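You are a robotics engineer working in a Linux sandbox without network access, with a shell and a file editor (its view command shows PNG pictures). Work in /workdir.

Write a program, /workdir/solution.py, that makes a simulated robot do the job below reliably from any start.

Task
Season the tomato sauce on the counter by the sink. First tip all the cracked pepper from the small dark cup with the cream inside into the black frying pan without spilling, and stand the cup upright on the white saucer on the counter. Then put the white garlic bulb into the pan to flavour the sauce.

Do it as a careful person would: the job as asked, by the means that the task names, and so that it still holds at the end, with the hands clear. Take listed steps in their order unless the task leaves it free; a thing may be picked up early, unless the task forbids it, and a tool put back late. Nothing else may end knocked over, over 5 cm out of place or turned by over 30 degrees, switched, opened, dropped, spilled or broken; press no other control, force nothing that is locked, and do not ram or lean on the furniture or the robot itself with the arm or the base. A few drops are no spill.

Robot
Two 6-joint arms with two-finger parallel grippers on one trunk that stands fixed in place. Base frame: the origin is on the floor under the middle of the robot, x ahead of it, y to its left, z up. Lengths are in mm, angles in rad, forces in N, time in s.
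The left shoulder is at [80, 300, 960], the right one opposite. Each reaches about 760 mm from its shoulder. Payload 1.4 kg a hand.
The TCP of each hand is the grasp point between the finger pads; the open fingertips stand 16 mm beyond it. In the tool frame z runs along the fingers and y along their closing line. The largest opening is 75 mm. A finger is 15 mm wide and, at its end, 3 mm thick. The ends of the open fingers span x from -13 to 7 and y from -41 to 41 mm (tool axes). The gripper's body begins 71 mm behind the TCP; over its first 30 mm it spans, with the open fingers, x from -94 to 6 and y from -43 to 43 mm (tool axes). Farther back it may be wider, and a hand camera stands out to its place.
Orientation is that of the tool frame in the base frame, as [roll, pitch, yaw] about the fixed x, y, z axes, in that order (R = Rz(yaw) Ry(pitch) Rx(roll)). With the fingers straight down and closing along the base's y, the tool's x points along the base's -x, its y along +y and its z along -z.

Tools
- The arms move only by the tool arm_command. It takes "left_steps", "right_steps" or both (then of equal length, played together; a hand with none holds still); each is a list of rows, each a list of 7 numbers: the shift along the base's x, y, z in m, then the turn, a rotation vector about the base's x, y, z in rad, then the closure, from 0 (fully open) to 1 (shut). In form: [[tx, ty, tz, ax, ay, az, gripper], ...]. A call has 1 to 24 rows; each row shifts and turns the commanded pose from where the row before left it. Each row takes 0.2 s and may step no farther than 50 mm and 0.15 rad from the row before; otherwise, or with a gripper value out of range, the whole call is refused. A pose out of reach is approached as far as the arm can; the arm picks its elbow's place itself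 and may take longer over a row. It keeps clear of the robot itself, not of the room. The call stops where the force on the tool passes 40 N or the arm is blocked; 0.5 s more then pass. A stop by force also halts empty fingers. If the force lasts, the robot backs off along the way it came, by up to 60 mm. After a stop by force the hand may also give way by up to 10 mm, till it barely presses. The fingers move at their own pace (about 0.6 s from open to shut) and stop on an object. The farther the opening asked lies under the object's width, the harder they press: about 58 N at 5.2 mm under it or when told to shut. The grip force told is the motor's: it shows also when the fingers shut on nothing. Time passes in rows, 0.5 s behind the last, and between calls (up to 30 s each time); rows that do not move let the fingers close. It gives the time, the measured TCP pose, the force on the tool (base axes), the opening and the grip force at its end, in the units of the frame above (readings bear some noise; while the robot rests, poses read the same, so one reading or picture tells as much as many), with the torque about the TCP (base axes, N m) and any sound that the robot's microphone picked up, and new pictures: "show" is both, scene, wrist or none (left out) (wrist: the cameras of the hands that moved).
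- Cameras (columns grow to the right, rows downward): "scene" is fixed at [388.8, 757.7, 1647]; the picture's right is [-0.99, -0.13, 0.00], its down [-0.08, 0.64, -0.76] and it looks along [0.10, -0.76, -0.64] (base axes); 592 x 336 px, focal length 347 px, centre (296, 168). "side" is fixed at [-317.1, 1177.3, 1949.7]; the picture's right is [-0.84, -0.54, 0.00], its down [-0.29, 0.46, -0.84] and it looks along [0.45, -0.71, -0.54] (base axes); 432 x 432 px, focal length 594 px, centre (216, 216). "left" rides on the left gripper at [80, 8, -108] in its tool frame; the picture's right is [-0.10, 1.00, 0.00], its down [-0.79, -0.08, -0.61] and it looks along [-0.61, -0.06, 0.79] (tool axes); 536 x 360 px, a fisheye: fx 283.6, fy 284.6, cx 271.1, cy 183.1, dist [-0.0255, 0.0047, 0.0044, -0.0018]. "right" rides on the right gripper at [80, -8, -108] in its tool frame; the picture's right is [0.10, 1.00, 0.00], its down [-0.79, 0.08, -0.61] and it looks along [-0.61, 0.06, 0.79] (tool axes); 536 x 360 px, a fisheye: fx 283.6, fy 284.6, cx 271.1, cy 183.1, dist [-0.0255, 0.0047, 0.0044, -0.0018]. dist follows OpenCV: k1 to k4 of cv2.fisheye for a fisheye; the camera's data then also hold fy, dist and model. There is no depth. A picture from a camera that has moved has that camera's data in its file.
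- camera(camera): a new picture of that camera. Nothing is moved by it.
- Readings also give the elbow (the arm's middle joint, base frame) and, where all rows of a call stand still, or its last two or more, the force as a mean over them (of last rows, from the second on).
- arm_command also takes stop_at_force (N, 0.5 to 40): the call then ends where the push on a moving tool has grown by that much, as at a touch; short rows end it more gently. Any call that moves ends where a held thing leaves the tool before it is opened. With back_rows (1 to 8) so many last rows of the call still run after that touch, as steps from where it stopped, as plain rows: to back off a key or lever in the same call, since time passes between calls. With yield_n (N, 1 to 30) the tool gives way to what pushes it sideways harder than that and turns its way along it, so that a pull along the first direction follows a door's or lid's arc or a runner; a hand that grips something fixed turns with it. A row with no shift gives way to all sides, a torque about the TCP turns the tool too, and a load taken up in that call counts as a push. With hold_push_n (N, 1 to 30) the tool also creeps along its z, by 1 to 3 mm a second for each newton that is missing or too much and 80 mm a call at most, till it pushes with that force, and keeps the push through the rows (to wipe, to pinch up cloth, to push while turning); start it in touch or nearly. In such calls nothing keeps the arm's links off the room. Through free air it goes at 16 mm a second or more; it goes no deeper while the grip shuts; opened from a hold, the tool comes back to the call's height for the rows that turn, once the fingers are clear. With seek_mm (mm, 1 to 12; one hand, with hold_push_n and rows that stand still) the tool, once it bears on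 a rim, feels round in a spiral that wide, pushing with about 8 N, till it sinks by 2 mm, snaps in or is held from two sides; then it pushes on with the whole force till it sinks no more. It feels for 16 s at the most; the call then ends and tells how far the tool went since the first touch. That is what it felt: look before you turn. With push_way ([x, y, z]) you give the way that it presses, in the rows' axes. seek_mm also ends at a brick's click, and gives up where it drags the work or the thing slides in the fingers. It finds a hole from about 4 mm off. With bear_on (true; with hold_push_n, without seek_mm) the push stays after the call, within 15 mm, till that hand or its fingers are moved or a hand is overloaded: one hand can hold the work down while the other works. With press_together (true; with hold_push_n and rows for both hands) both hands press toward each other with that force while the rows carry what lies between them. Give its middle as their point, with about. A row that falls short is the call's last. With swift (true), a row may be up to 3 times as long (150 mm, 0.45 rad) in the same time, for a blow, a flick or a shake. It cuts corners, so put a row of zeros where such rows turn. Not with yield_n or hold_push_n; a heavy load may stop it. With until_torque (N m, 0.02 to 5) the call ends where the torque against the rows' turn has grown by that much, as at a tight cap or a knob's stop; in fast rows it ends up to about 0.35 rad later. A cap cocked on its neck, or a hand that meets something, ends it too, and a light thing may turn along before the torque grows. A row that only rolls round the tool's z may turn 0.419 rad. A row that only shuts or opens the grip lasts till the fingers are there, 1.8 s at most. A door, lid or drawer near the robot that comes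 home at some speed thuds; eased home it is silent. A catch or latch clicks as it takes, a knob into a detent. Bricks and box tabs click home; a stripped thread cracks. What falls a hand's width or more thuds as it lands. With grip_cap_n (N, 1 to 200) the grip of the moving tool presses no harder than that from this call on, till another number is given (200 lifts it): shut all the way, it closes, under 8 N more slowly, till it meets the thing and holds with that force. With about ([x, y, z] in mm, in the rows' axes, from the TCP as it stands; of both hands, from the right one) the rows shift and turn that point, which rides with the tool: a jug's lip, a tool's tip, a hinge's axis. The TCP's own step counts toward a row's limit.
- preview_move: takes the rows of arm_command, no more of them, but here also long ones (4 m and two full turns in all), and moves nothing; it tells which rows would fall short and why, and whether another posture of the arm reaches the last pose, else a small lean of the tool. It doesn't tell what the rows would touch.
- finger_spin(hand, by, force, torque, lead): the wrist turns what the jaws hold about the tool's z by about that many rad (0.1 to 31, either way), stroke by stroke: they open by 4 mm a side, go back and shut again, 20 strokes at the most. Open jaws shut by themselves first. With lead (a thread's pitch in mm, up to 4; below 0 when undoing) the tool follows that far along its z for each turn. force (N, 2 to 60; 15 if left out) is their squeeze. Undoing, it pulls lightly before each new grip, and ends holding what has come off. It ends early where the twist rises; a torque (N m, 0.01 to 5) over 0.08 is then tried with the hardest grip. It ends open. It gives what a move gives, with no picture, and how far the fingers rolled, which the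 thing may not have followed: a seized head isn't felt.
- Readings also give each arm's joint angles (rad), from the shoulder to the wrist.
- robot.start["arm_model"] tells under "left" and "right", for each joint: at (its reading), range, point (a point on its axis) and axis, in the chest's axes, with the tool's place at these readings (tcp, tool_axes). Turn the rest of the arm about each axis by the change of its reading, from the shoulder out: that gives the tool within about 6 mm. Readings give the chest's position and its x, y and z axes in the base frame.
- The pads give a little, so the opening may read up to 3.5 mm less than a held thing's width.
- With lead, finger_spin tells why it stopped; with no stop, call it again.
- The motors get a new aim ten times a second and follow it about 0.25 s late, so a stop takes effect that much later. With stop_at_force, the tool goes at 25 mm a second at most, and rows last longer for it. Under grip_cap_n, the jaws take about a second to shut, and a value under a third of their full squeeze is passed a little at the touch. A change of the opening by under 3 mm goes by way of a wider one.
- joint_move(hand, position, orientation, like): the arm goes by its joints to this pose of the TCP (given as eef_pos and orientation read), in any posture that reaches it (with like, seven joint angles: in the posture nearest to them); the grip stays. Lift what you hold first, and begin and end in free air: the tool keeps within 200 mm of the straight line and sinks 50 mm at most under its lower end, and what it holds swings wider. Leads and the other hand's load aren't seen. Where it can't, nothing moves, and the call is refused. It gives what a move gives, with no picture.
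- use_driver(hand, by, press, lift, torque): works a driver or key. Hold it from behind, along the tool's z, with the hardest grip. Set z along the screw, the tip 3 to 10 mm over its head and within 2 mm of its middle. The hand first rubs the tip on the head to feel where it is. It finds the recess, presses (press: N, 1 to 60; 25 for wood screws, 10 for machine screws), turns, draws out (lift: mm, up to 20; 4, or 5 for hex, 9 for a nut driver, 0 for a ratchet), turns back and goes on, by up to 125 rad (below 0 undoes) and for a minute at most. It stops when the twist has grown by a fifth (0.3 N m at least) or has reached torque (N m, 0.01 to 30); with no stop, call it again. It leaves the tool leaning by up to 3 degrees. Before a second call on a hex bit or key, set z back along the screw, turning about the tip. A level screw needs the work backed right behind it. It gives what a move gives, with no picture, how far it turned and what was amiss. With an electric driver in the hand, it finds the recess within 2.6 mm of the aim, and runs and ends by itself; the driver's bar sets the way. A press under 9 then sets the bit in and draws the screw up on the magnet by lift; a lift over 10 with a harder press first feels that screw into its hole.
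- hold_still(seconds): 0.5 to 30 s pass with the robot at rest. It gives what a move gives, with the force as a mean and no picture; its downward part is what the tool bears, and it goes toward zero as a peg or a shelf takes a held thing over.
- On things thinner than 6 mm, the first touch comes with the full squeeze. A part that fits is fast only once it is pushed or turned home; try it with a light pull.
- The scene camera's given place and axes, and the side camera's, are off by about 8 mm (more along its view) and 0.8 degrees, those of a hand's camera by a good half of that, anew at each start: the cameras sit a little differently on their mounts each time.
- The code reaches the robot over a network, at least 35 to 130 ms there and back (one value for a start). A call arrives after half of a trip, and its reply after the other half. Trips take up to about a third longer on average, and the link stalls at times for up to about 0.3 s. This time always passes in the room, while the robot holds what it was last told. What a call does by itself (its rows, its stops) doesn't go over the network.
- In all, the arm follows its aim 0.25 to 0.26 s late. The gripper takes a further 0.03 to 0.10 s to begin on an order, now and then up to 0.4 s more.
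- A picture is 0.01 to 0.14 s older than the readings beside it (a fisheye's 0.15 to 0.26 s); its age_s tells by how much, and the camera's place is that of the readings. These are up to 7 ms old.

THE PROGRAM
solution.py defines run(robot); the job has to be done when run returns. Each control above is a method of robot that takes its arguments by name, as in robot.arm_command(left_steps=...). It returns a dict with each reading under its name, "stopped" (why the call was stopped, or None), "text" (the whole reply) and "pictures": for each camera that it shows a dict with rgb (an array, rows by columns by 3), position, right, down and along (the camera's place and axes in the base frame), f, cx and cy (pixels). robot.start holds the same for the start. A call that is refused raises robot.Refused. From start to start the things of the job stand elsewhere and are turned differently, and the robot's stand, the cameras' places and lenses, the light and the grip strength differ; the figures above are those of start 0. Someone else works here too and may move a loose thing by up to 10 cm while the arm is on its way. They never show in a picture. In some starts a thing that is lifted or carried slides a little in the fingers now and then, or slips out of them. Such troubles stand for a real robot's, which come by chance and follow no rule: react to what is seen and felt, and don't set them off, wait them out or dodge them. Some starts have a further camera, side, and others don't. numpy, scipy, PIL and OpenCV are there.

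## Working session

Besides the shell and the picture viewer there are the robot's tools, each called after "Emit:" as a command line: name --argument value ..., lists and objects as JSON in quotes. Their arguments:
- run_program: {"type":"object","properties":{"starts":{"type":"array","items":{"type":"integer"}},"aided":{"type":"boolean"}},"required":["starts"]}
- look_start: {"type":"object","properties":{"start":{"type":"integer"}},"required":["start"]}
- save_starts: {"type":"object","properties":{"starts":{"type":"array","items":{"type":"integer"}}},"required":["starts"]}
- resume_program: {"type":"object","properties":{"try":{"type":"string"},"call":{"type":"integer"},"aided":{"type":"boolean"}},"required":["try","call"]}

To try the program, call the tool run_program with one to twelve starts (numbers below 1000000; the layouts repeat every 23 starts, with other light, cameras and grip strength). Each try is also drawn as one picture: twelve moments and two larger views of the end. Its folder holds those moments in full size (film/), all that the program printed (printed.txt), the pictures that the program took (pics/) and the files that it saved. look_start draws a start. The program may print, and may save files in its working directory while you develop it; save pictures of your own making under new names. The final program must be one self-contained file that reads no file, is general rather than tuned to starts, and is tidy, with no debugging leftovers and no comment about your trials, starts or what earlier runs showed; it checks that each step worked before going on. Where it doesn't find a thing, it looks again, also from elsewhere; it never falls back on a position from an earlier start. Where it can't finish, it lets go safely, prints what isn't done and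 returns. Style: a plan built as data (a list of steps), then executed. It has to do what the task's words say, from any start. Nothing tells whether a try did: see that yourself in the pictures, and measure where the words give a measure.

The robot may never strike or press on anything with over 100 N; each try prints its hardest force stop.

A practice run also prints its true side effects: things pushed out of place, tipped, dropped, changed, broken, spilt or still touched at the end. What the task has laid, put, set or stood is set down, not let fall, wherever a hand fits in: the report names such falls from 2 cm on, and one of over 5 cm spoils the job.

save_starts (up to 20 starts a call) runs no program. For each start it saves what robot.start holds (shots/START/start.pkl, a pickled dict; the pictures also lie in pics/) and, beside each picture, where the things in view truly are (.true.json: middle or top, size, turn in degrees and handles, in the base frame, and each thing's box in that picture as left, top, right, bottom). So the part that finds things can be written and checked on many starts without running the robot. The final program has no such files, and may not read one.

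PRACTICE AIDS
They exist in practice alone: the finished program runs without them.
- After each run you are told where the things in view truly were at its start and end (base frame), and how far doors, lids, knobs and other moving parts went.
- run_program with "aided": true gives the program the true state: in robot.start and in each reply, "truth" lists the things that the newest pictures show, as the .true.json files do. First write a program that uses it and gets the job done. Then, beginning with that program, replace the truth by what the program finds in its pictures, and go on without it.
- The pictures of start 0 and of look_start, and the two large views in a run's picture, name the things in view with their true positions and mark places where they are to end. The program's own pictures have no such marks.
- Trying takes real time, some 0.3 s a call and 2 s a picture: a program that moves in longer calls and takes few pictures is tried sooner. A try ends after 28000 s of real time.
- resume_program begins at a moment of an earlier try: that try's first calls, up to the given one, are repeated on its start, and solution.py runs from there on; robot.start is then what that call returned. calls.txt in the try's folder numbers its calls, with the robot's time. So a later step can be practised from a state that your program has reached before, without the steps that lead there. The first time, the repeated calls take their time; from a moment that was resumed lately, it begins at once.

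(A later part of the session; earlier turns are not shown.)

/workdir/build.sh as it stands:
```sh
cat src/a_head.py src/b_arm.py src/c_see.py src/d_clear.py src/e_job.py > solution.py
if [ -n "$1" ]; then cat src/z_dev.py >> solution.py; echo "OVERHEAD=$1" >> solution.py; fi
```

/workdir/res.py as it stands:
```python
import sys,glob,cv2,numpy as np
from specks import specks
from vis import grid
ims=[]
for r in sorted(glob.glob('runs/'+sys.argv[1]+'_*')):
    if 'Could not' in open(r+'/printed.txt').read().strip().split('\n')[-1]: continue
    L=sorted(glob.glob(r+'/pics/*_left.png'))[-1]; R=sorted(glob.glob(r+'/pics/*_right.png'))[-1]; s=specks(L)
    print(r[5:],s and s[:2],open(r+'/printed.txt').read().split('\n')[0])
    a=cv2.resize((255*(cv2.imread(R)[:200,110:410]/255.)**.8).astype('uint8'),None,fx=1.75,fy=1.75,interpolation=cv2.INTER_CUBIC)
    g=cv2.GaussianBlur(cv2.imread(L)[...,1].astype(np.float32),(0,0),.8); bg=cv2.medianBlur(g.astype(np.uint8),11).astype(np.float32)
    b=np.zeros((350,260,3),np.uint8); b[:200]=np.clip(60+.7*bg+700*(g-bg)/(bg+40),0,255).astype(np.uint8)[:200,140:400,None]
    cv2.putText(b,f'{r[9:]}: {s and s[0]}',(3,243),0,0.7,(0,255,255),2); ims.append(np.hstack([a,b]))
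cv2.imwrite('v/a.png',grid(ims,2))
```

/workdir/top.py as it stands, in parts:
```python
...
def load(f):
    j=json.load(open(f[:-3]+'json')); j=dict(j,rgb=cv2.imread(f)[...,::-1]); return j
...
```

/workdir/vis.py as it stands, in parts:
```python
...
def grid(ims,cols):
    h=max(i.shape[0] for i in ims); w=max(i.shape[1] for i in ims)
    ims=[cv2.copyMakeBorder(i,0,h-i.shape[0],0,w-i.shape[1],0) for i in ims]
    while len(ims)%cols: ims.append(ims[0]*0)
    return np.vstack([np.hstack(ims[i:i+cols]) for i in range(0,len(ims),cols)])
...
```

Emit:
run_program --starts '[146,125,134,129,140,141,120]' --aided true

```text
start 146: the program ran to its end; ended at 52 s after 27 calls; force stops 0; side effects: pepper cup is still touched; picture: runs/026_start146/film.png
truly, at the start (base frame, mm): pepper cup middle [594.0, 190.0, 895.0], turned 127.0 degrees; frying pan middle [590.0, -162.0, 928.0], turned -35.0 degrees; saucer middle [410.0, 178.0, 882.0], turned -90.0 degrees; garlic bulb middle [470.0, -302.0, 896.0], turned -90.0 degrees; dishwasher start button middle [312.0, -280.0, 751.0], slid to -0.0 (shut 0.0, open 2.0)
truly, at the end (base frame, mm): pepper cup middle [403.0, 140.0, 1011.0], turned 133.0 degrees; frying pan middle [590.0, -162.0, 928.0], turned -35.0 degrees; saucer middle [410.0, 178.0, 882.0], turned -90.0 degrees; garlic bulb middle [470.0, -302.0, 896.0], turned -90.0 degrees; sponge middle [650.0, 330.0, 886.0]; dish soap pump middle [840.0, 138.0, 1045.0], slid to -0.0 (shut 0.0, open 13.0)
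truly, parts that move: dishwasher start button slides from 0 (shut) to 2 (open) mm: -0 at the start, -0 to -0 on the way, -0 at the end; dishwasher power button slides from 0 (shut) to 2 (open) mm: -0 at the start, -0 to -0 on the way, -0 at the end; dishwasher program dial turns from 0 (shut) to 240 (open) degrees: 0 at the start, 0 to 0 on the way, 0 at the end; dish soap pump slides from 0 (shut) to 13 (open) mm: -0 at the start, -0 to -0 on the way, -0 at the end
{'off': (0, -135, 0)}

start 125: the program ran to its end; ended at 54 s after 27 calls; force stops 0; side effects: pepper cup is still touched; picture: runs/026_start125/film.png
truly, at the start (base frame, mm): pepper cup middle [538.0, 214.0, 895.0], turned -87.0 degrees; frying pan middle [554.0, -170.0, 928.0], turned -35.0 degrees; saucer middle [374.0, 170.0, 882.0], turned -90.0 degrees; garlic bulb middle [434.0, -310.0, 896.0], turned -90.0 degrees; sponge middle [650.0, 280.0, 886.0]; dishwasher program dial middle [303.0, -50.0, 757.0], turned to 0.0 degrees (shut 0.0, open 240.0)
truly, at the end (base frame, mm): pepper cup middle [367.0, 137.0, 1014.0], turned -103.0 degrees; frying pan middle [554.0, -170.0, 928.0], turned -35.0 degrees; saucer middle [374.0, 170.0, 882.0], turned -90.0 degrees; garlic bulb middle [434.0, -310.0, 896.0], turned -90.0 degrees; sponge middle [650.0, 280.0, 886.0]; dish soap pump middle [804.0, 130.0, 1045.0], slid to -0.0 (shut 0.0, open 13.0); dish soap bottle middle [814.0, 130.0, 941.0], turned -90.0 degrees
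truly, parts that move: dishwasher program dial turns from 0 (shut) to 240 (open) degrees: 0 at the start, 0 to 0 on the way, 0 at the end; dish soap pump slides from 0 (shut) to 13 (open) mm: -0 at the start, -0 to -0 on the way, -0 at the end; dishwasher start button slides from 0 (shut) to 2 (open) mm: -0 at the start, -0 to -0 on the way, -0 at the end; dishwasher power button slides from 0 (shut) to 2 (open) mm: -0 at the start, -0 to -0 on the way, -0 at the end
{'off': (0, -135, 0)}

start 134: the program ran to its end; ended at 54 s after 29 calls; force stops 0; side effects: pepper cup is still touched; picture: runs/026_start134/film.png
truly, at the start (base frame, mm): pepper cup middle [634.0, 178.0, 895.0], turned 165.0 degrees; frying pan middle [630.0, -170.0, 928.0], turned -35.0 degrees; saucer middle [450.0, 170.0, 882.0], turned -90.0 degrees; garlic bulb middle [510.0, -310.0, 896.0], turned -90.0 degrees; dishwasher start button middle [412.0, -330.0, 751.0], slid to -0.0 (shut 0.0, open 2.0); dishwasher program dial middle [403.0, -50.0, 757.0], turned to 0.0 degrees (shut 0.0, open 240.0); dishwasher power button middle [412.0, 10.0, 751.0], slid to -0.0 (shut 0.0, open 2.0); sponge middle [750.0, 280.0, 886.0]
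truly, at the end (base frame, mm): pepper cup middle [429.0, 156.0, 1008.0], turned 162.0 degrees; frying pan middle [630.0, -170.0, 928.0], turned -35.0 degrees; saucer middle [450.0, 170.0, 882.0], turned -90.0 degrees; garlic bulb middle [510.0, -310.0, 896.0], turned -90.0 degrees; dishwasher program dial middle [403.0, -50.0, 757.0], turned to 0.0 degrees (shut 0.0, open 240.0); sponge middle [750.0, 280.0, 886.0]; dish soap pump middle [880.0, 130.0, 1045.0], slid to -0.0 (shut 0.0, open 13.0)
truly, parts that move: dishwasher start button slides from 0 (shut) to 2 (open) mm: -0 at the start, -0 to -0 on the way, -0 at the end; dishwasher program dial turns from 0 (shut) to 240 (open) degrees: 0 at the start, 0 to 0 on the way, 0 at the end; dishwasher power button slides from 0 (shut) to 2 (open) mm: -0 at the start, -0 to -0 on the way, -0 at the end; dish soap pump slides from 0 (shut) to 13 (open) mm: -0 at the start, -0 to -0 on the way, -0 at the end
{'off': (-25, -112, 0)}

start 129: the program ran to its end; ended at 53 s after 29 calls; force stops 0; side effects: pepper cup is still touched; picture: runs/026_start129/film.png
truly, at the start (base frame, mm): pepper cup middle [592.0, 295.0, 895.0], turned 6.0 degrees; frying pan middle [596.0, -70.0, 928.0], turned -35.0 degrees; saucer middle [416.0, 270.0, 882.0], turned -90.0 degrees; garlic bulb middle [476.0, -210.0, 896.0], turned -90.0 degrees; dishwasher start button middle [362.0, -230.0, 751.0], slid to -0.0 (shut 0.0, open 2.0); dishwasher power button middle [362.0, 110.0, 751.0], slid to -0.0 (shut 0.0, open 2.0); dishwasher program dial middle [353.0, 50.0, 757.0], turned to 0.0 degrees (shut 0.0, open 240.0); lower oven mode dial middle [334.0, -529.0, 989.0], turned to 0.0 degrees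 (shut 0.0, open 270.0); sponge middle [700.0, 380.0, 886.0]
truly, at the end (base frame, mm): pepper cup middle [407.0, 242.0, 1009.0], turned 3.0 degrees; frying pan middle [596.0, -70.0, 928.0], turned -35.0 degrees; saucer middle [416.0, 270.0, 882.0], turned -90.0 degrees; garlic bulb middle [476.0, -210.0, 896.0], turned -90.0 degrees; dishwasher program dial middle [353.0, 50.0, 757.0], turned to 0.0 degrees (shut 0.0, open 240.0); sponge middle [700.0, 380.0, 886.0]; dish soap pump middle [846.0, 230.0, 1045.0], slid to -0.0 (shut 0.0, open 13.0)
truly, parts that move: dishwasher start button slides from 0 (shut) to 2 (open) mm: -0 at the start, -0 to -0 on the way, -0 at the end; dishwasher power button slides from 0 (shut) to 2 (open) mm: -0 at the start, -0 to -0 on the way, -0 at the end; dishwasher program dial turns from 0 (shut) to 240 (open) degrees: 0 at the start, 0 to 0 on the way, 0 at the end; lower oven mode dial turns from 0 (shut) to 270 (open) degrees: 0 at the start, 0 to 0 on the way, 0 at the end; dish soap pump slides from 0 (shut) to 13 (open) mm: -0 at the start, -0 to -0 on the way, -0 at the end
{'off': (0, 0, -25)}

start 140: the program ran to its end; ended at 53 s after 29 calls; force stops 0; side effects: pepper cup is still touched; picture: runs/026_start140/film.png
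truly, at the start (base frame, mm): pepper cup middle [597.0, 177.0, 895.0], turned 101.0 degrees; frying pan middle [627.0, -170.0, 928.0], turned -35.0 degrees; saucer middle [447.0, 170.0, 882.0], turned -90.0 degrees; garlic bulb middle [507.0, -310.0, 896.0], turned -90.0 degrees; dishwasher start button middle [412.0, -330.0, 751.0], slid to -0.0 (shut 0.0, open 2.0); dishwasher program dial middle [403.0, -50.0, 757.0], turned to 0.0 degrees (shut 0.0, open 240.0); dishwasher power button middle [412.0, 10.0, 751.0], slid to -0.0 (shut 0.0, open 2.0); lower oven mode dial middle [384.0, -629.0, 989.0], turned to 0.0 degrees (shut 0.0, open 270.0); sponge middle [750.0, 280.0, 886.0]
truly, at the end (base frame, mm): pepper cup middle [425.0, 136.0, 1012.0], turned 97.0 degrees; frying pan middle [627.0, -170.0, 928.0], turned -35.0 degrees; saucer middle [447.0, 170.0, 882.0], turned -90.0 degrees; garlic bulb middle [507.0, -310.0, 896.0], turned -90.0 degrees; dishwasher program dial middle [403.0, -50.0, 757.0], turned to 0.0 degrees (shut 0.0, open 240.0); sponge middle [750.0, 280.0, 886.0]; dish soap pump middle [877.0, 130.0, 1045.0], slid to -0.0 (shut 0.0, open 13.0)
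truly, parts that move: dishwasher start button slides from 0 (shut) to 2 (open) mm: -0 at the start, -0 to -0 on the way, -0 at the end; dishwasher program dial turns from 0 (shut) to 240 (open) degrees: 0 at the start, 0 to 0 on the way, 0 at the end; dishwasher power button slides from 0 (shut) to 2 (open) mm: -0 at the start, -0 to -0 on the way, -0 at the end; lower oven mode dial turns from 0 (shut) to 270 (open) degrees: 0 at the start, 0 to 0 on the way, 0 at the end; dish soap pump slides from 0 (shut) to 13 (open) mm: -0 at the start, -0 to -0 on the way, -0 at the end
{'off': (0, 0, -25)}

start 141: the program ran to its end; ended at 54 s after 29 calls; force stops 0; side effects: pepper cup is still touched; picture: runs/026_start141/film.png
truly, at the start (base frame, mm): pepper cup middle [610.0, 175.0, 895.0], turned -90.0 degrees; frying pan middle [640.0, -115.0, 928.0], turned -35.0 degrees; saucer middle [460.0, 225.0, 882.0], turned -90.0 degrees; garlic bulb middle [525.0, -264.0, 896.0], turned -90.0 degrees; dishwasher start button middle [362.0, -330.0, 751.0], slid to -0.0 (shut 0.0, open 2.0); dishwasher program dial middle [353.0, -50.0, 757.0], turned to 0.0 degrees (shut 0.0, open 240.0); dishwasher power button middle [362.0, 10.0, 751.0], slid to -0.0 (shut 0.0, open 2.0); sponge middle [700.0, 280.0, 886.0]
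truly, at the end (base frame, mm): pepper cup middle [447.0, 190.0, 1003.0], turned -92.0 degrees; frying pan middle [640.0, -115.0, 928.0], turned -35.0 degrees; saucer middle [460.0, 225.0, 882.0], turned -90.0 degrees; garlic bulb middle [525.0, -264.0, 896.0], turned -90.0 degrees; dishwasher program dial middle [353.0, -50.0, 757.0], turned to 0.0 degrees (shut 0.0, open 240.0); sponge middle [700.0, 280.0, 886.0]; dish soap pump middle [890.0, 185.0, 1045.0], slid to -0.0 (shut 0.0, open 13.0)
truly, parts that move: dishwasher start button slides from 0 (shut) to 2 (open) mm: -0 at the start, -0 to -0 on the way, -0 at the end; dishwasher program dial turns from 0 (shut) to 240 (open) degrees: 0 at the start, 0 to 0 on the way, 0 at the end; dishwasher power button slides from 0 (shut) to 2 (open) mm: -0 at the start, -0 to -0 on the way, -0 at the end; dish soap pump slides from 0 (shut) to 13 (open) mm: -0 at the start, -0 to -0 on the way, -0 at the end
{'off': (0, 0, 50)}

start 120: the program ran to its end; ended at 55 s after 29 calls; force stops 0; side effects: pepper cup is still touched; picture: runs/026_start120/film.png
truly, at the start (base frame, mm): pepper cup middle [660.0, 184.0, 895.0], turned -90.0 degrees; frying pan middle [690.0, -106.0, 928.0], turned -35.0 degrees; saucer middle [510.0, 234.0, 882.0], turned -90.0 degrees; garlic bulb middle [580.0, -263.0, 896.0], turned -90.0 degrees; dishwasher start button middle [412.0, -330.0, 751.0], slid to -0.0 (shut 0.0, open 2.0); dishwasher program dial middle [403.0, -50.0, 757.0], turned to 0.0 degrees (shut 0.0, open 240.0); dishwasher power button middle [412.0, 10.0, 751.0], slid to -0.0 (shut 0.0, open 2.0); sponge middle [750.0, 280.0, 886.0]
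truly, at the end (base frame, mm): pepper cup middle [486.0, 202.0, 1009.0], turned -99.0 degrees; frying pan middle [690.0, -106.0, 928.0], turned -35.0 degrees; saucer middle [510.0, 234.0, 882.0], turned -90.0 degrees; garlic bulb middle [580.0, -263.0, 896.0], turned -90.0 degrees; sponge middle [750.0, 280.0, 886.0]; dish soap pump middle [940.0, 194.0, 1045.0], slid to -0.0 (shut 0.0, open 13.0)
truly, parts that move: dishwasher start button slides from 0 (shut) to 2 (open) mm: -0 at the start, -0 to -0 on the way, -0 at the end; dishwasher program dial turns from 0 (shut) to 240 (open) degrees: 0 at the start, 0 to 0 on the way, 0 at the end; dishwasher power button slides from 0 (shut) to 2 (open) mm: -0 at the start, -0 to -0 on the way, -0 at the end; dish soap pump slides from 0 (shut) to 13 (open) mm: -0 at the start, -0 to -0 on the way, -0 at the end
{}
```

```bash
cd /workdir && sh build.sh; python res.py 026; python lips.py 26 | cut -c1-40; python -c "
import cv2; im=cv2.imread('v/a.png'); cv2.imwrite('v/a.png',cv2.resize(im,None,fx=.8,fy=.8,interpolation=cv2.INTER_AREA))"
```

```text
026_start120 (3, 19143) {}
026_start125 (0, 17034) {'off': (0, -135, 0)}
026_start129 (2, 20595) {'off': (0, 0, -25)}
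026_start134 (0, 15460) {'off': (-25, -112, 0)}
026_start140 (4, 19576) {'off': (0, 0, -25)}
026_start141 (0, 17799) {'off': (0, 0, 50)}
026_start146 (0, 19218) {'off': (0, -135, 0)}
0 026_start125 [ -27. -114.  132.] 2.06 
0 026_start134 [ -11. -113.   83.] 2.05 
0 026_start141 [-18.  13. 168.] 2.05 Tru
0 026_start146 [ -19. -123.  112.] 2.07 
2 026_start129 [-11.  12.  86.] 2.03 Tru
3 026_start120 [ -2.   6. 107.] 2.08 Tru
4 026_start140 [-18.  23. 101.] 2.09 Tru
```

View /workdir/v/a.png

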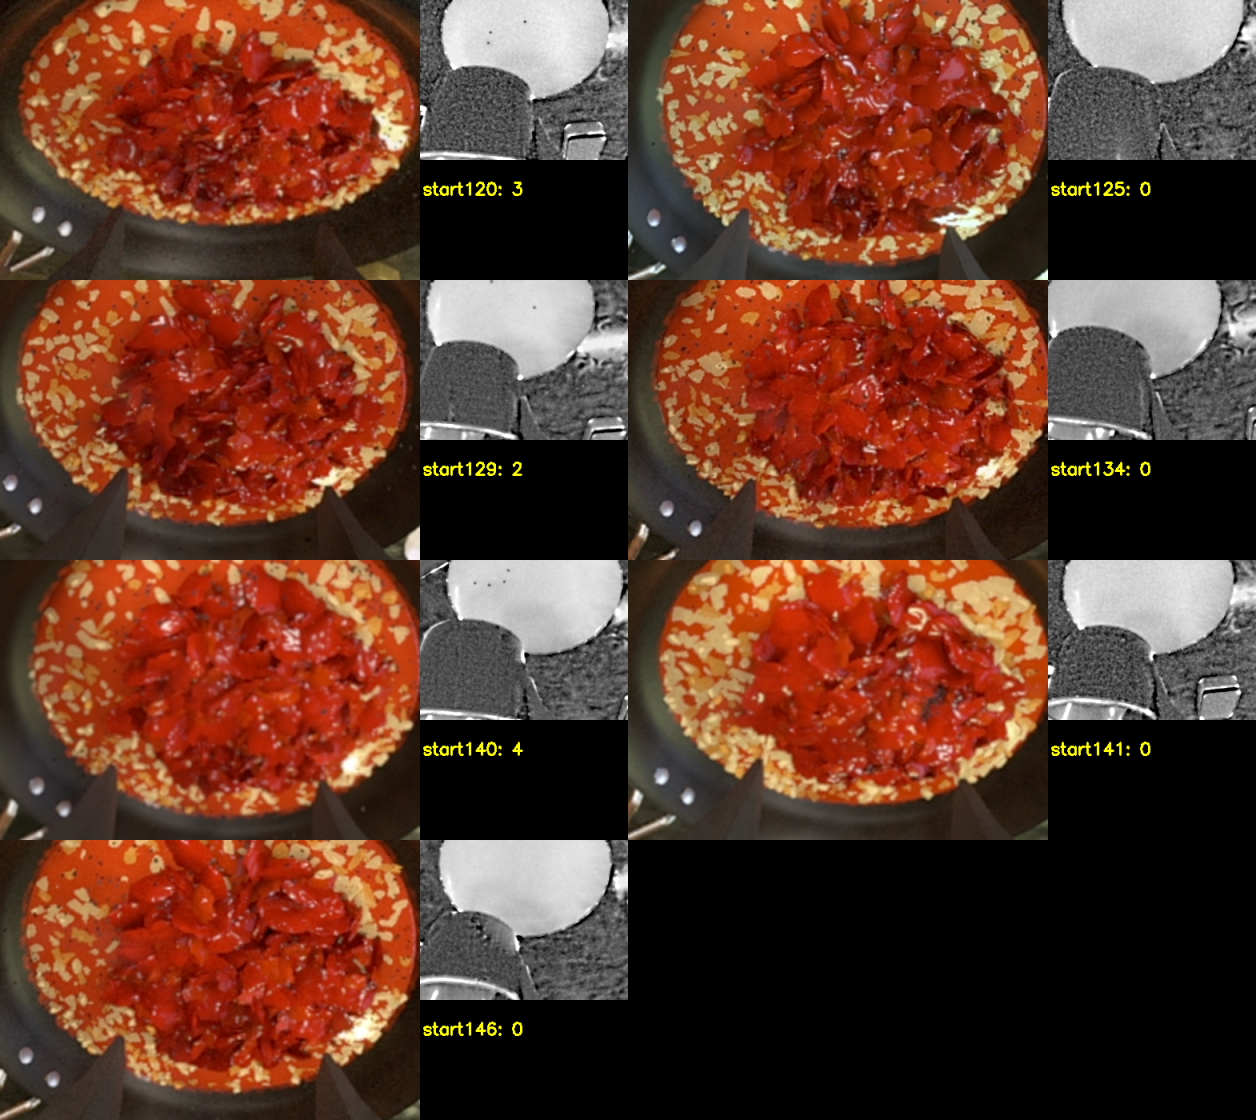

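```bash
cd /workdir && cat > fac.py <<'EOF'
import sys,glob,pickle,os,numpy as np
from scipy.spatial.transform import Rotation as Rot
from data import places
np.set_printoptions(precision=0,suppress=True)
calm='005_0 005_46 009_13 009_17 009_21 009_22 010_115 010_121 010_123 010_16 024_120 025_141 026_141'.split()
ch='005_23 006_1 006_10 006_4 009_18 009_20 010_116 010_117 010_119 010_120 026_120 010_122 010_124 025_146 026_146 026_125 026_129 026_134 026_140'.split()
I=lambda v:' '.join(f'{int(round(x)):4d}' for x in v)
for n in calm+['']+ch:
    if not n: print(); continue
    log=pickle.load(open('runs/'+n.replace('_','_start')+'/log.pkl','rb')); last={}; S=[]; ax=None; A={}
    for l in log:
        last=dict(last,**l); T={t['name']:t for t in l.get('truth',[])}; A.update(T)
        R=Rot.from_euler('xyz',last['left_orientation']).as_matrix(); p=np.array(last['left_eef_pos'])
        if last['left_finger_gap']<20 and 'pepper cup' in T:
            if ax is None: ax=R.T@[0,0,1]; y0=T['pepper cup']['yaw']-np.degrees(np.arctan2(R[1,1],R[0,1]))
            S.append((np.arccos(min(1,(R@ax)[2])),R,p,R@ax,np.array(last['left_joint angles']),np.array(last['right_eef_pos']),y0))
        elif last['left_finger_gap']>20: ax=None
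    i=int(np.argmax([s[0] for s in S])); s=S[i]
    print(f'{n:8}g',I(-100*s[1][2]),'|axis',I(100*s[3][:2]),'|q',I(100*s[4][[0,1,3,4,5,6]]),'|yaw',round(s[6]%360))
EOF
python fac.py; python - <<'EOF'
import cv2,glob
from vis import grid
ims=[]
for f in ['runs/023_start146/pics/035_left.png','runs/023_start146/pics/038_left.png']+sorted(glob.glob('runs/025_start141/pics/*_left.png'))[8:10]:
    im=cv2.imread(f); im=(255*(im/255.)**0.65).astype('uint8'); ims.append(cv2.resize(im,None,fx=1.5,fy=1.5,interpolation=cv2.INTER_CUBIC))
cv2.imwrite('v/a.png',grid(ims,2))
EOF
```

```text
005_0   g  -54  -82  -19 |axis  -68   52 |q   54   75  172 -119   71 -193 |yaw 88
005_46  g  -54  -82  -19 |axis  -68   52 |q   54   75  172 -120   72 -192 |yaw 84
009_13  g  -40  -91  -14 |axis  -78   42 |q   54   65  185 -112   81 -186 |yaw 295
009_17  g  -36  -92  -14 |axis  -84   28 |q   60   87  148  -95   96 -184 |yaw 197
009_21  g  -41  -91  -11 |axis  -87   10 |q   41   78  162  -96   90 -191 |yaw 200
009_22  g  -39  -91  -14 |axis  -80   36 |q   58   71  176 -108   85 -186 |yaw 69
010_115 g  -37  -92  -17 |axis  -73   51 |q   55   66  184 -116   84 -180 |yaw 92
010_121 g  -39  -90  -17 |axis  -78   38 |q   47   66  184 -117   83 -182 |yaw 163
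010_123 g  -33  -92  -19 |axis  -73   52 |q   62   50  213 -130   88 -176 |yaw 47
010_16  g  -33  -93  -19 |axis  -78   44 |q   55   65  187 -120   87 -175 |yaw 198
024_120 g  -32  -93  -16 |axis  -78   44 |q   63   86  150  -99   96 -179 |yaw 193
025_141 g  -39  -91  -15 |axis  -72   50 |q   45   54  205 -125   75 -181 |yaw 188
026_141 g  -39  -91  -15 |axis  -73   51 |q   45   44  198 -107   75 -181 |yaw 186

005_23  g  -54  -82  -19 |axis  -68   52 |q   54   75  171 -120   71 -192 |yaw 87
006_1   g  -37  -90  -21 |axis  -80   34 |q   44   63  190 -123   92 -180 |yaw 191
006_10  g  -38  -90  -22 |axis  -75   43 |q   74   48  217 -133  106 -184 |yaw 198
006_4   g  -43  -90   -8 |axis  -81   34 |q   43   78  160  -94   71 -192 |yaw 105
009_18  g  -34  -92  -19 |axis  -74   50 |q   56   56  202 -125   89 -177 |yaw 304
009_20  g  -41  -89  -20 |axis  -79   34 |q   56   47  218 -132   96 -186 |yaw 188
010_116 g  -37  -91  -17 |axis  -79   40 |q   42   66  185 -117   84 -179 |yaw 195
010_117 g  -36  -91  -20 |axis  -75   47 |q   57   59  198 -126   90 -178 |yaw 33
010_119 g  -41  -91   -8 |axis  -86   21 |q   44   71  174  -98   78 -191 |yaw 119
010_120 g  -37  -91  -21 |axis  -79   39 |q   46   65  187 -122   92 -179 |yaw 188
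026_120 g  -35  -91  -20 |axis  -80   34 |q   46   65  187 -121   90 -178 |yaw 183
010_122 g  -39  -91  -14 |axis  -84   28 |q   46   72  174 -107   84 -186 |yaw 351
010_124 g  -34  -92  -19 |axis  -81   36 |q   47   65  187 -119   90 -178 |yaw 195
025_146 g  -34  -92  -18 |axis  -69   56 |q   62   56  202 -126   83 -176 |yaw 56
026_146 g  -35  -92  -19 |axis  -65   60 |q   79   81  159 -107   93 -179 |yaw 52
026_125 g  -36  -92  -15 |axis  -62   63 |q   83   75  168 -106   89 -182 |yaw 192
026_129 g  -39  -91  -12 |axis  -83   34 |q   52   38  242 -136  105 -191 |yaw 278
026_134 g  -32  -93  -16 |axis  -72   52 |q   77   83  157 -103   93 -178 |yaw 90
026_140 g  -37  -91  -21 |axis  -73   47 |q   59   65  198 -134   91 -179 |yaw 28
```

View /workdir/v/a.png

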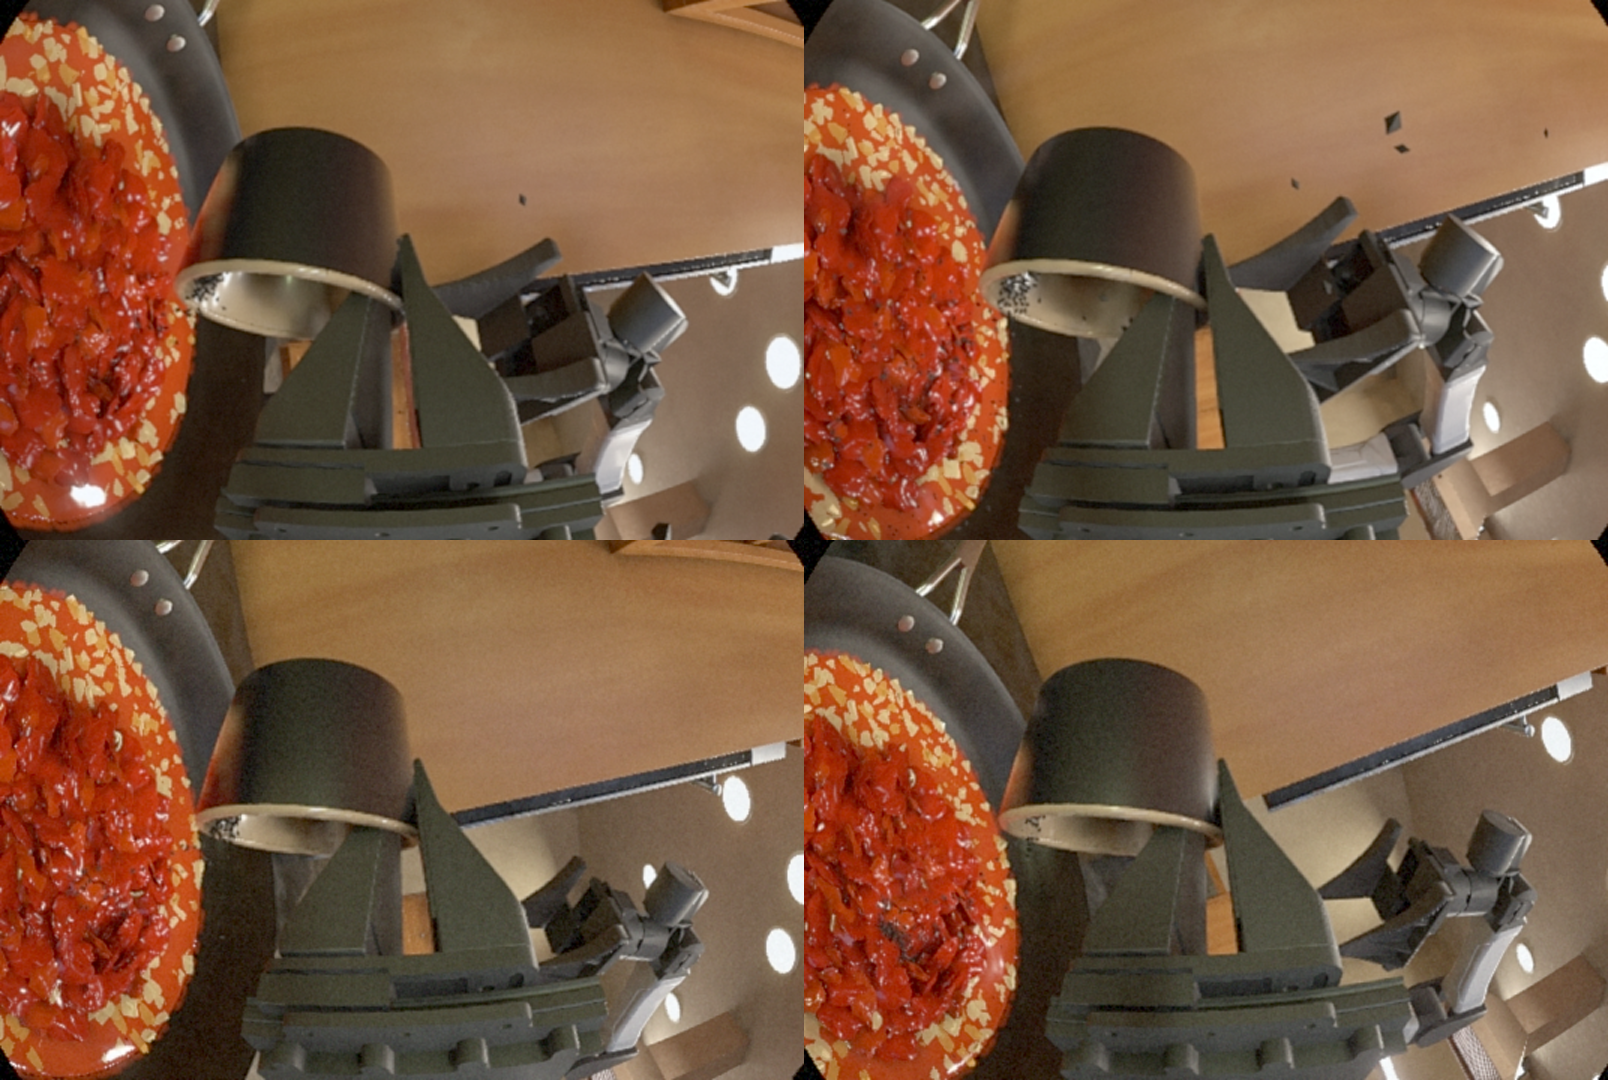

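```bash
cd /workdir && cat src/a_head.py src/b_arm.py
```

```text
"""Season the sauce: tip the pepper into the pan, stand the cup on the saucer, add the garlic.

The left hand pinches the cup's wall (the cup is wider than the jaws open), the right
hand takes the garlic. Lengths are in mm and angles in rad, in the base frame.
"""
from collections import Counter, namedtuple
from contextlib import suppress
from copy import copy
from functools import partial
from itertools import product

import cv2
import numpy as np
from scipy.ndimage import map_coordinates
from scipy.optimize import least_squares
from scipy.spatial.transform import Rotation

COUNTER = 870.0
CUP_RADIUS, CUP_FOOT_RADIUS, CUP_HEIGHT, CUP_DEPTH = 38.5, 30.0, 51.0, 45.0
CUP_WALL_RADIUS, CUP_WALL_SLOPE = 34.0, 0.115
SAUCER_RADIUS, SAUCER_HEIGHT, SAUCER_WELL = 88.0, 25.0, 14.0
PAN_RADIUS, PAN_HEIGHT, PAN_FLOOR = 154.0, 62.0, 7.0
SAUCE_RADIUS, SAUCE_LEVEL = 120.0, 14.0
GARLIC_RADIUS, GARLIC_WAIST = 27.5, 21.0
SPONGE_RADIUS, SPONGE_HEIGHT = 52.0, 32.0

FULL_GAP = 75.0
PINCH_GAP, PINCH_DEPTH = 40.0, 16.0
POUR_TILTS = np.linspace(0.1, 2.15, 14)
HOLDING_TILT, EMPTYING_TILT = 1.25, 1.92
CARRY_CLEARANCE, POUR_CLEARANCE = 45.0, 25.0

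UP = np.array([0.0, 0.0, 1.0])


class Setback(Exception):
    """A step did not work; the plan may go back and try again."""


def turn(vector):
    return Rotation.from_rotvec(vector).as_matrix()


def turn_between(start, end):
    return Rotation.from_matrix(end @ start.T).as_rotvec()


def turn_onto(start, end):
    """The smallest turn that takes one unit vector to another."""
    axis = np.cross(start, end)
    size = np.linalg.norm(axis) + 1e-12
    return turn(axis / size * np.arctan2(size, start @ end))


def unit(vector):
    return vector / np.linalg.norm(vector, axis=-1, keepdims=True)


def at_height(point, height):
    """The point over `point` that lies `height` above the counter."""
    return np.array([point[0], point[1], COUNTER + height])


def apart(a, b):
    """Level distance between two points."""
    return float(np.hypot(a[0] - b[0], a[1] - b[1]))


def ahead(heading):
    return np.array([np.cos(heading), np.sin(heading), 0.0])


def tool_axes(heading, lean, bank=0.0):
    """Fingers down, leant forward by `lean`, banked about the forward line, facing `heading`."""
    return turn(heading * UP) @ turn([bank, 0, 0]) @ turn([0, -lean, 0]) @ np.diag([-1.0, 1.0, -1.0])


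# ---------------------------------------------------------------- arms

class Arm:
    """One arm: its kinematics, its last readings and the pose it is told to hold."""

    JOINT_MARGIN = 0.14
    LEAST_ELBOW_BEND = 0.7

    def __init__(self, robot, hand):
        self.robot, self.hand = robot, hand
        model = robot.start["arm_model"][hand]
        chest, chest_axes = np.array(robot.start["chest position"]), np.array(robot.start["chest axes"])
        self.zero = np.array(model["at"])
        self.pivots = np.array(model["point"]) @ chest_axes + chest
        self.joint_axes = np.array(model["axis"]) @ chest_axes
        self.zero_tcp = np.array(model["tcp"]) @ chest_axes + chest
        self.zero_axes = (np.array(model["tool_axes"]) @ chest_axes).T
        limits = np.array(model["range"])
        self.free = limits[:, 1] > limits[:, 0]
        self.low = limits[:, 0] + self.JOINT_MARGIN * self.free
        self.high = limits[:, 1] - self.JOINT_MARGIN * self.free
        self.low[3] = self.LEAST_ELBOW_BEND
        self.read(robot.start)
        self.aim, self.aim_axes = self.tcp, self.axes
        self.closure = 0.0
        self.load = None
        self.camera_offset = None

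    def read(self, reply):
        self.tcp = np.array(reply[f"{self.hand}_eef_pos"], float)
        self.axes = Rotation.from_euler("xyz", reply[f"{self.hand}_orientation"]).as_matrix()
        self.joints = np.array(reply[f"{self.hand}_joint angles"], float)
        self.gap = reply[f"{self.hand}_finger_gap"]

    def heading_to(self, point):
        return np.arctan2(point[1] - self.pivots[0, 1], point[0] - self.pivots[0, 0])

    def forward(self, joints):
        """TCP, tool axes, and a point on and the direction of each joint's axis."""
        axes, shift = np.eye(3), np.zeros(3)
        pivots, directions = [], []
        turns = turn(self.joint_axes * (joints - self.zero)[:, None])
        for pivot, direction, own in zip(self.pivots, self.joint_axes, turns):
            pivots.append(axes @ pivot + shift)
            directions.append(axes @ direction)
            shift = shift + axes @ (pivot - own @ pivot)
            axes = axes @ own
        return axes @ self.zero_tcp + shift, axes @ self.zero_axes, np.array(pivots), np.array(directions)

    def nearest(self, tcp, axes, joints):
        """The joints, TCP and tool axes that come closest to a pose, position before orientation."""
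        lever = 40.0
        joints = np.clip(joints, self.low, self.high)
        for _ in range(40):
            now, now_axes, pivots, directions = self.forward(joints)
            error = np.r_[tcp - now, lever * turn_between(now_axes, axes)]
            jacobian = np.vstack([np.cross(directions, now - pivots).T, lever * directions.T])
            for _ in range(3):
                step = np.linalg.solve(jacobian.T @ jacobian + 30.0 * np.eye(7), jacobian.T @ error)
                stuck = ((joints <= self.low) & (step < 0)) | ((joints >= self.high) & (step > 0))
                if not stuck.any():
                    break
                jacobian[:, stuck] = 0.0
            size = np.abs(step).max()
            if size < 2e-4:
                break
            joints = np.clip(joints + step * min(1.0, 0.3 / size), self.low, self.high)
        return (joints, *self.forward(joints)[:2])

    def reaches(self, tcp, axes):
        _, got, got_axes = self.nearest(tcp, axes, self.zero)
        return np.linalg.norm(got - tcp) < 1.0 and np.linalg.norm(turn_between(got_axes, axes)) < 0.01

    def send(self, rows):
        """Play rows; raise a Setback if the arm is stopped or loses what it holds."""
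        for first in range(0, len(rows), 24):
            part = np.array(rows[first:first + 24], float)
            steps = [[*(row[:3] / 1000.0).tolist(), *row[3:].tolist(), self.closure] for row in part]
            reply = self.robot.arm_command(**{f"{self.hand}_steps": steps})
            self.read(reply)
            for row in part:
                self.aim, self.aim_axes = self.aim + row[:3], turn(row[3:]) @ self.aim_axes
            fell_short = "out of reach" in reply["text"]
            wanted = self.aim
            if reply["stopped"] or fell_short:
                self.aim, self.aim_axes = self.tcp, self.axes
            if self.load and (self.gap < 1.5 or "left the tool" in (reply["stopped"] or "")):
                lost, self.load = self.load, None
                raise Setback(f"the {lost} slipped out of the fingers")
            if reply["stopped"]:
                raise Setback(f"the {self.hand} arm was stopped: {reply['stopped']}")
            if fell_short and np.linalg.norm(wanted - self.tcp) > 35.0:
                raise Setback(f"the {self.hand} arm fell short of its aim")

    def follow(self, poses, pace=35.0, turn_pace=0.12, rest=0):
        """Go through poses in rows of at most `pace` mm and `turn_pace` rad, keeping within reach."""
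        rows, joints = [], self.joints
        start, start_axes = last, last_axes = self.aim, self.aim_axes
        for end, end_axes in poses:
            swing = turn_between(start_axes, end_axes)
            count = int(max(np.linalg.norm(end - start) / pace, np.linalg.norm(swing) / turn_pace)) + 1
            for share in np.arange(1, count + 1) / count:
                wanted = start + share * (end - start), turn(share * swing) @ start_axes
                before, (joints, tcp, axes) = joints, self.nearest(*wanted, joints)
                row = np.r_[tcp - last, turn_between(last_axes, axes)]
                pieces = 1 + int(max(np.linalg.norm(row[:3]) / 48.0, np.linalg.norm(row[3:]) / 0.145,
                                     np.abs(joints - before).max() / 0.2))
                rows += [row / pieces] * pieces
                last, last_axes = tcp, axes
            start, start_axes = end, end_axes
        self.send(rows + [np.zeros(6)] * rest)

    def go(self, tcp, axes, **how):
        self.follow([(tcp, axes)], **how)

    def shift(self, by, **how):
        self.go(self.aim + by, self.aim_axes, **how)

    def travel(self, tcp, axes):
        """Go to a pose and come to rest there, coming down late so that a load clears what lies between."""
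        over = self.aim + 0.8 * (tcp - self.aim)
        over[2] = max(tcp[2], min(self.aim[2], tcp[2] + 50.0))
        self.follow([(over, axes), (tcp, axes)], pace=28.0 if self.load else 35.0, rest=2)

    def settle(self, tcp):
        """Move the aim until the soft joints have brought the tool to `tcp`, or until it rests on something."""
        for _ in range(3):
            miss = tcp - self.tcp
            size = np.linalg.norm(miss)
            if size < 3.0 or np.linalg.norm(self.aim - self.tcp) > 22.0:
                break
            self.shift(miss * min(0.85, 10.0 / size))
        if self.aim[2] < self.tcp[2] - 15.0:
            self.shift((self.tcp[2] - 5.0 - self.aim[2]) * UP)

    def ease(self):
        """Take the aim back over the tool, so that it no longer presses sideways on anything."""
        if apart(self.aim, self.tcp) > 8.0:
            self.shift((self.tcp - self.aim) * [1.0, 1.0, 0.0])

    def rise_to(self, level, pace=20.0):
        """Go straight up until the TCP reads at least `level`."""
        for _ in range(3):
            if self.tcp[2] >= level - 3.0:
                break
            self.shift((level + 5.0 - self.tcp[2]) * UP, pace=pace)

    def lower(self, tcp, axes):
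        """Bring the held thing down towards `tcp`, and on until it stops sinking."""
        self.go(tcp + 18.0 * UP, axes, pace=15.0)
        stalls = 0
        for _ in range(18):
            before = self.tcp[2]
            self.shift(np.r_[0.5 * (tcp - self.tcp)[:2], -5.0])
            stalls = stalls + 1 if before - self.tcp[2] < 1.8 else 0
            if stalls >= (2 if self.tcp[2] < tcp[2] + 12.0 else 3):
                return
        raise Setback(f"nothing was felt under the {self.load}")

    def set_gap(self, gap):
        """Ask for an opening; the fingers go there during the next move."""
        self.closure = float(max(0.0, 1.0 - gap / FULL_GAP))
        self.load = None

    def grip(self, gap):
        self.set_gap(gap)
        self.wait(5)

    def wait(self, rows):
        self.send([np.zeros(6)] * rows)
```

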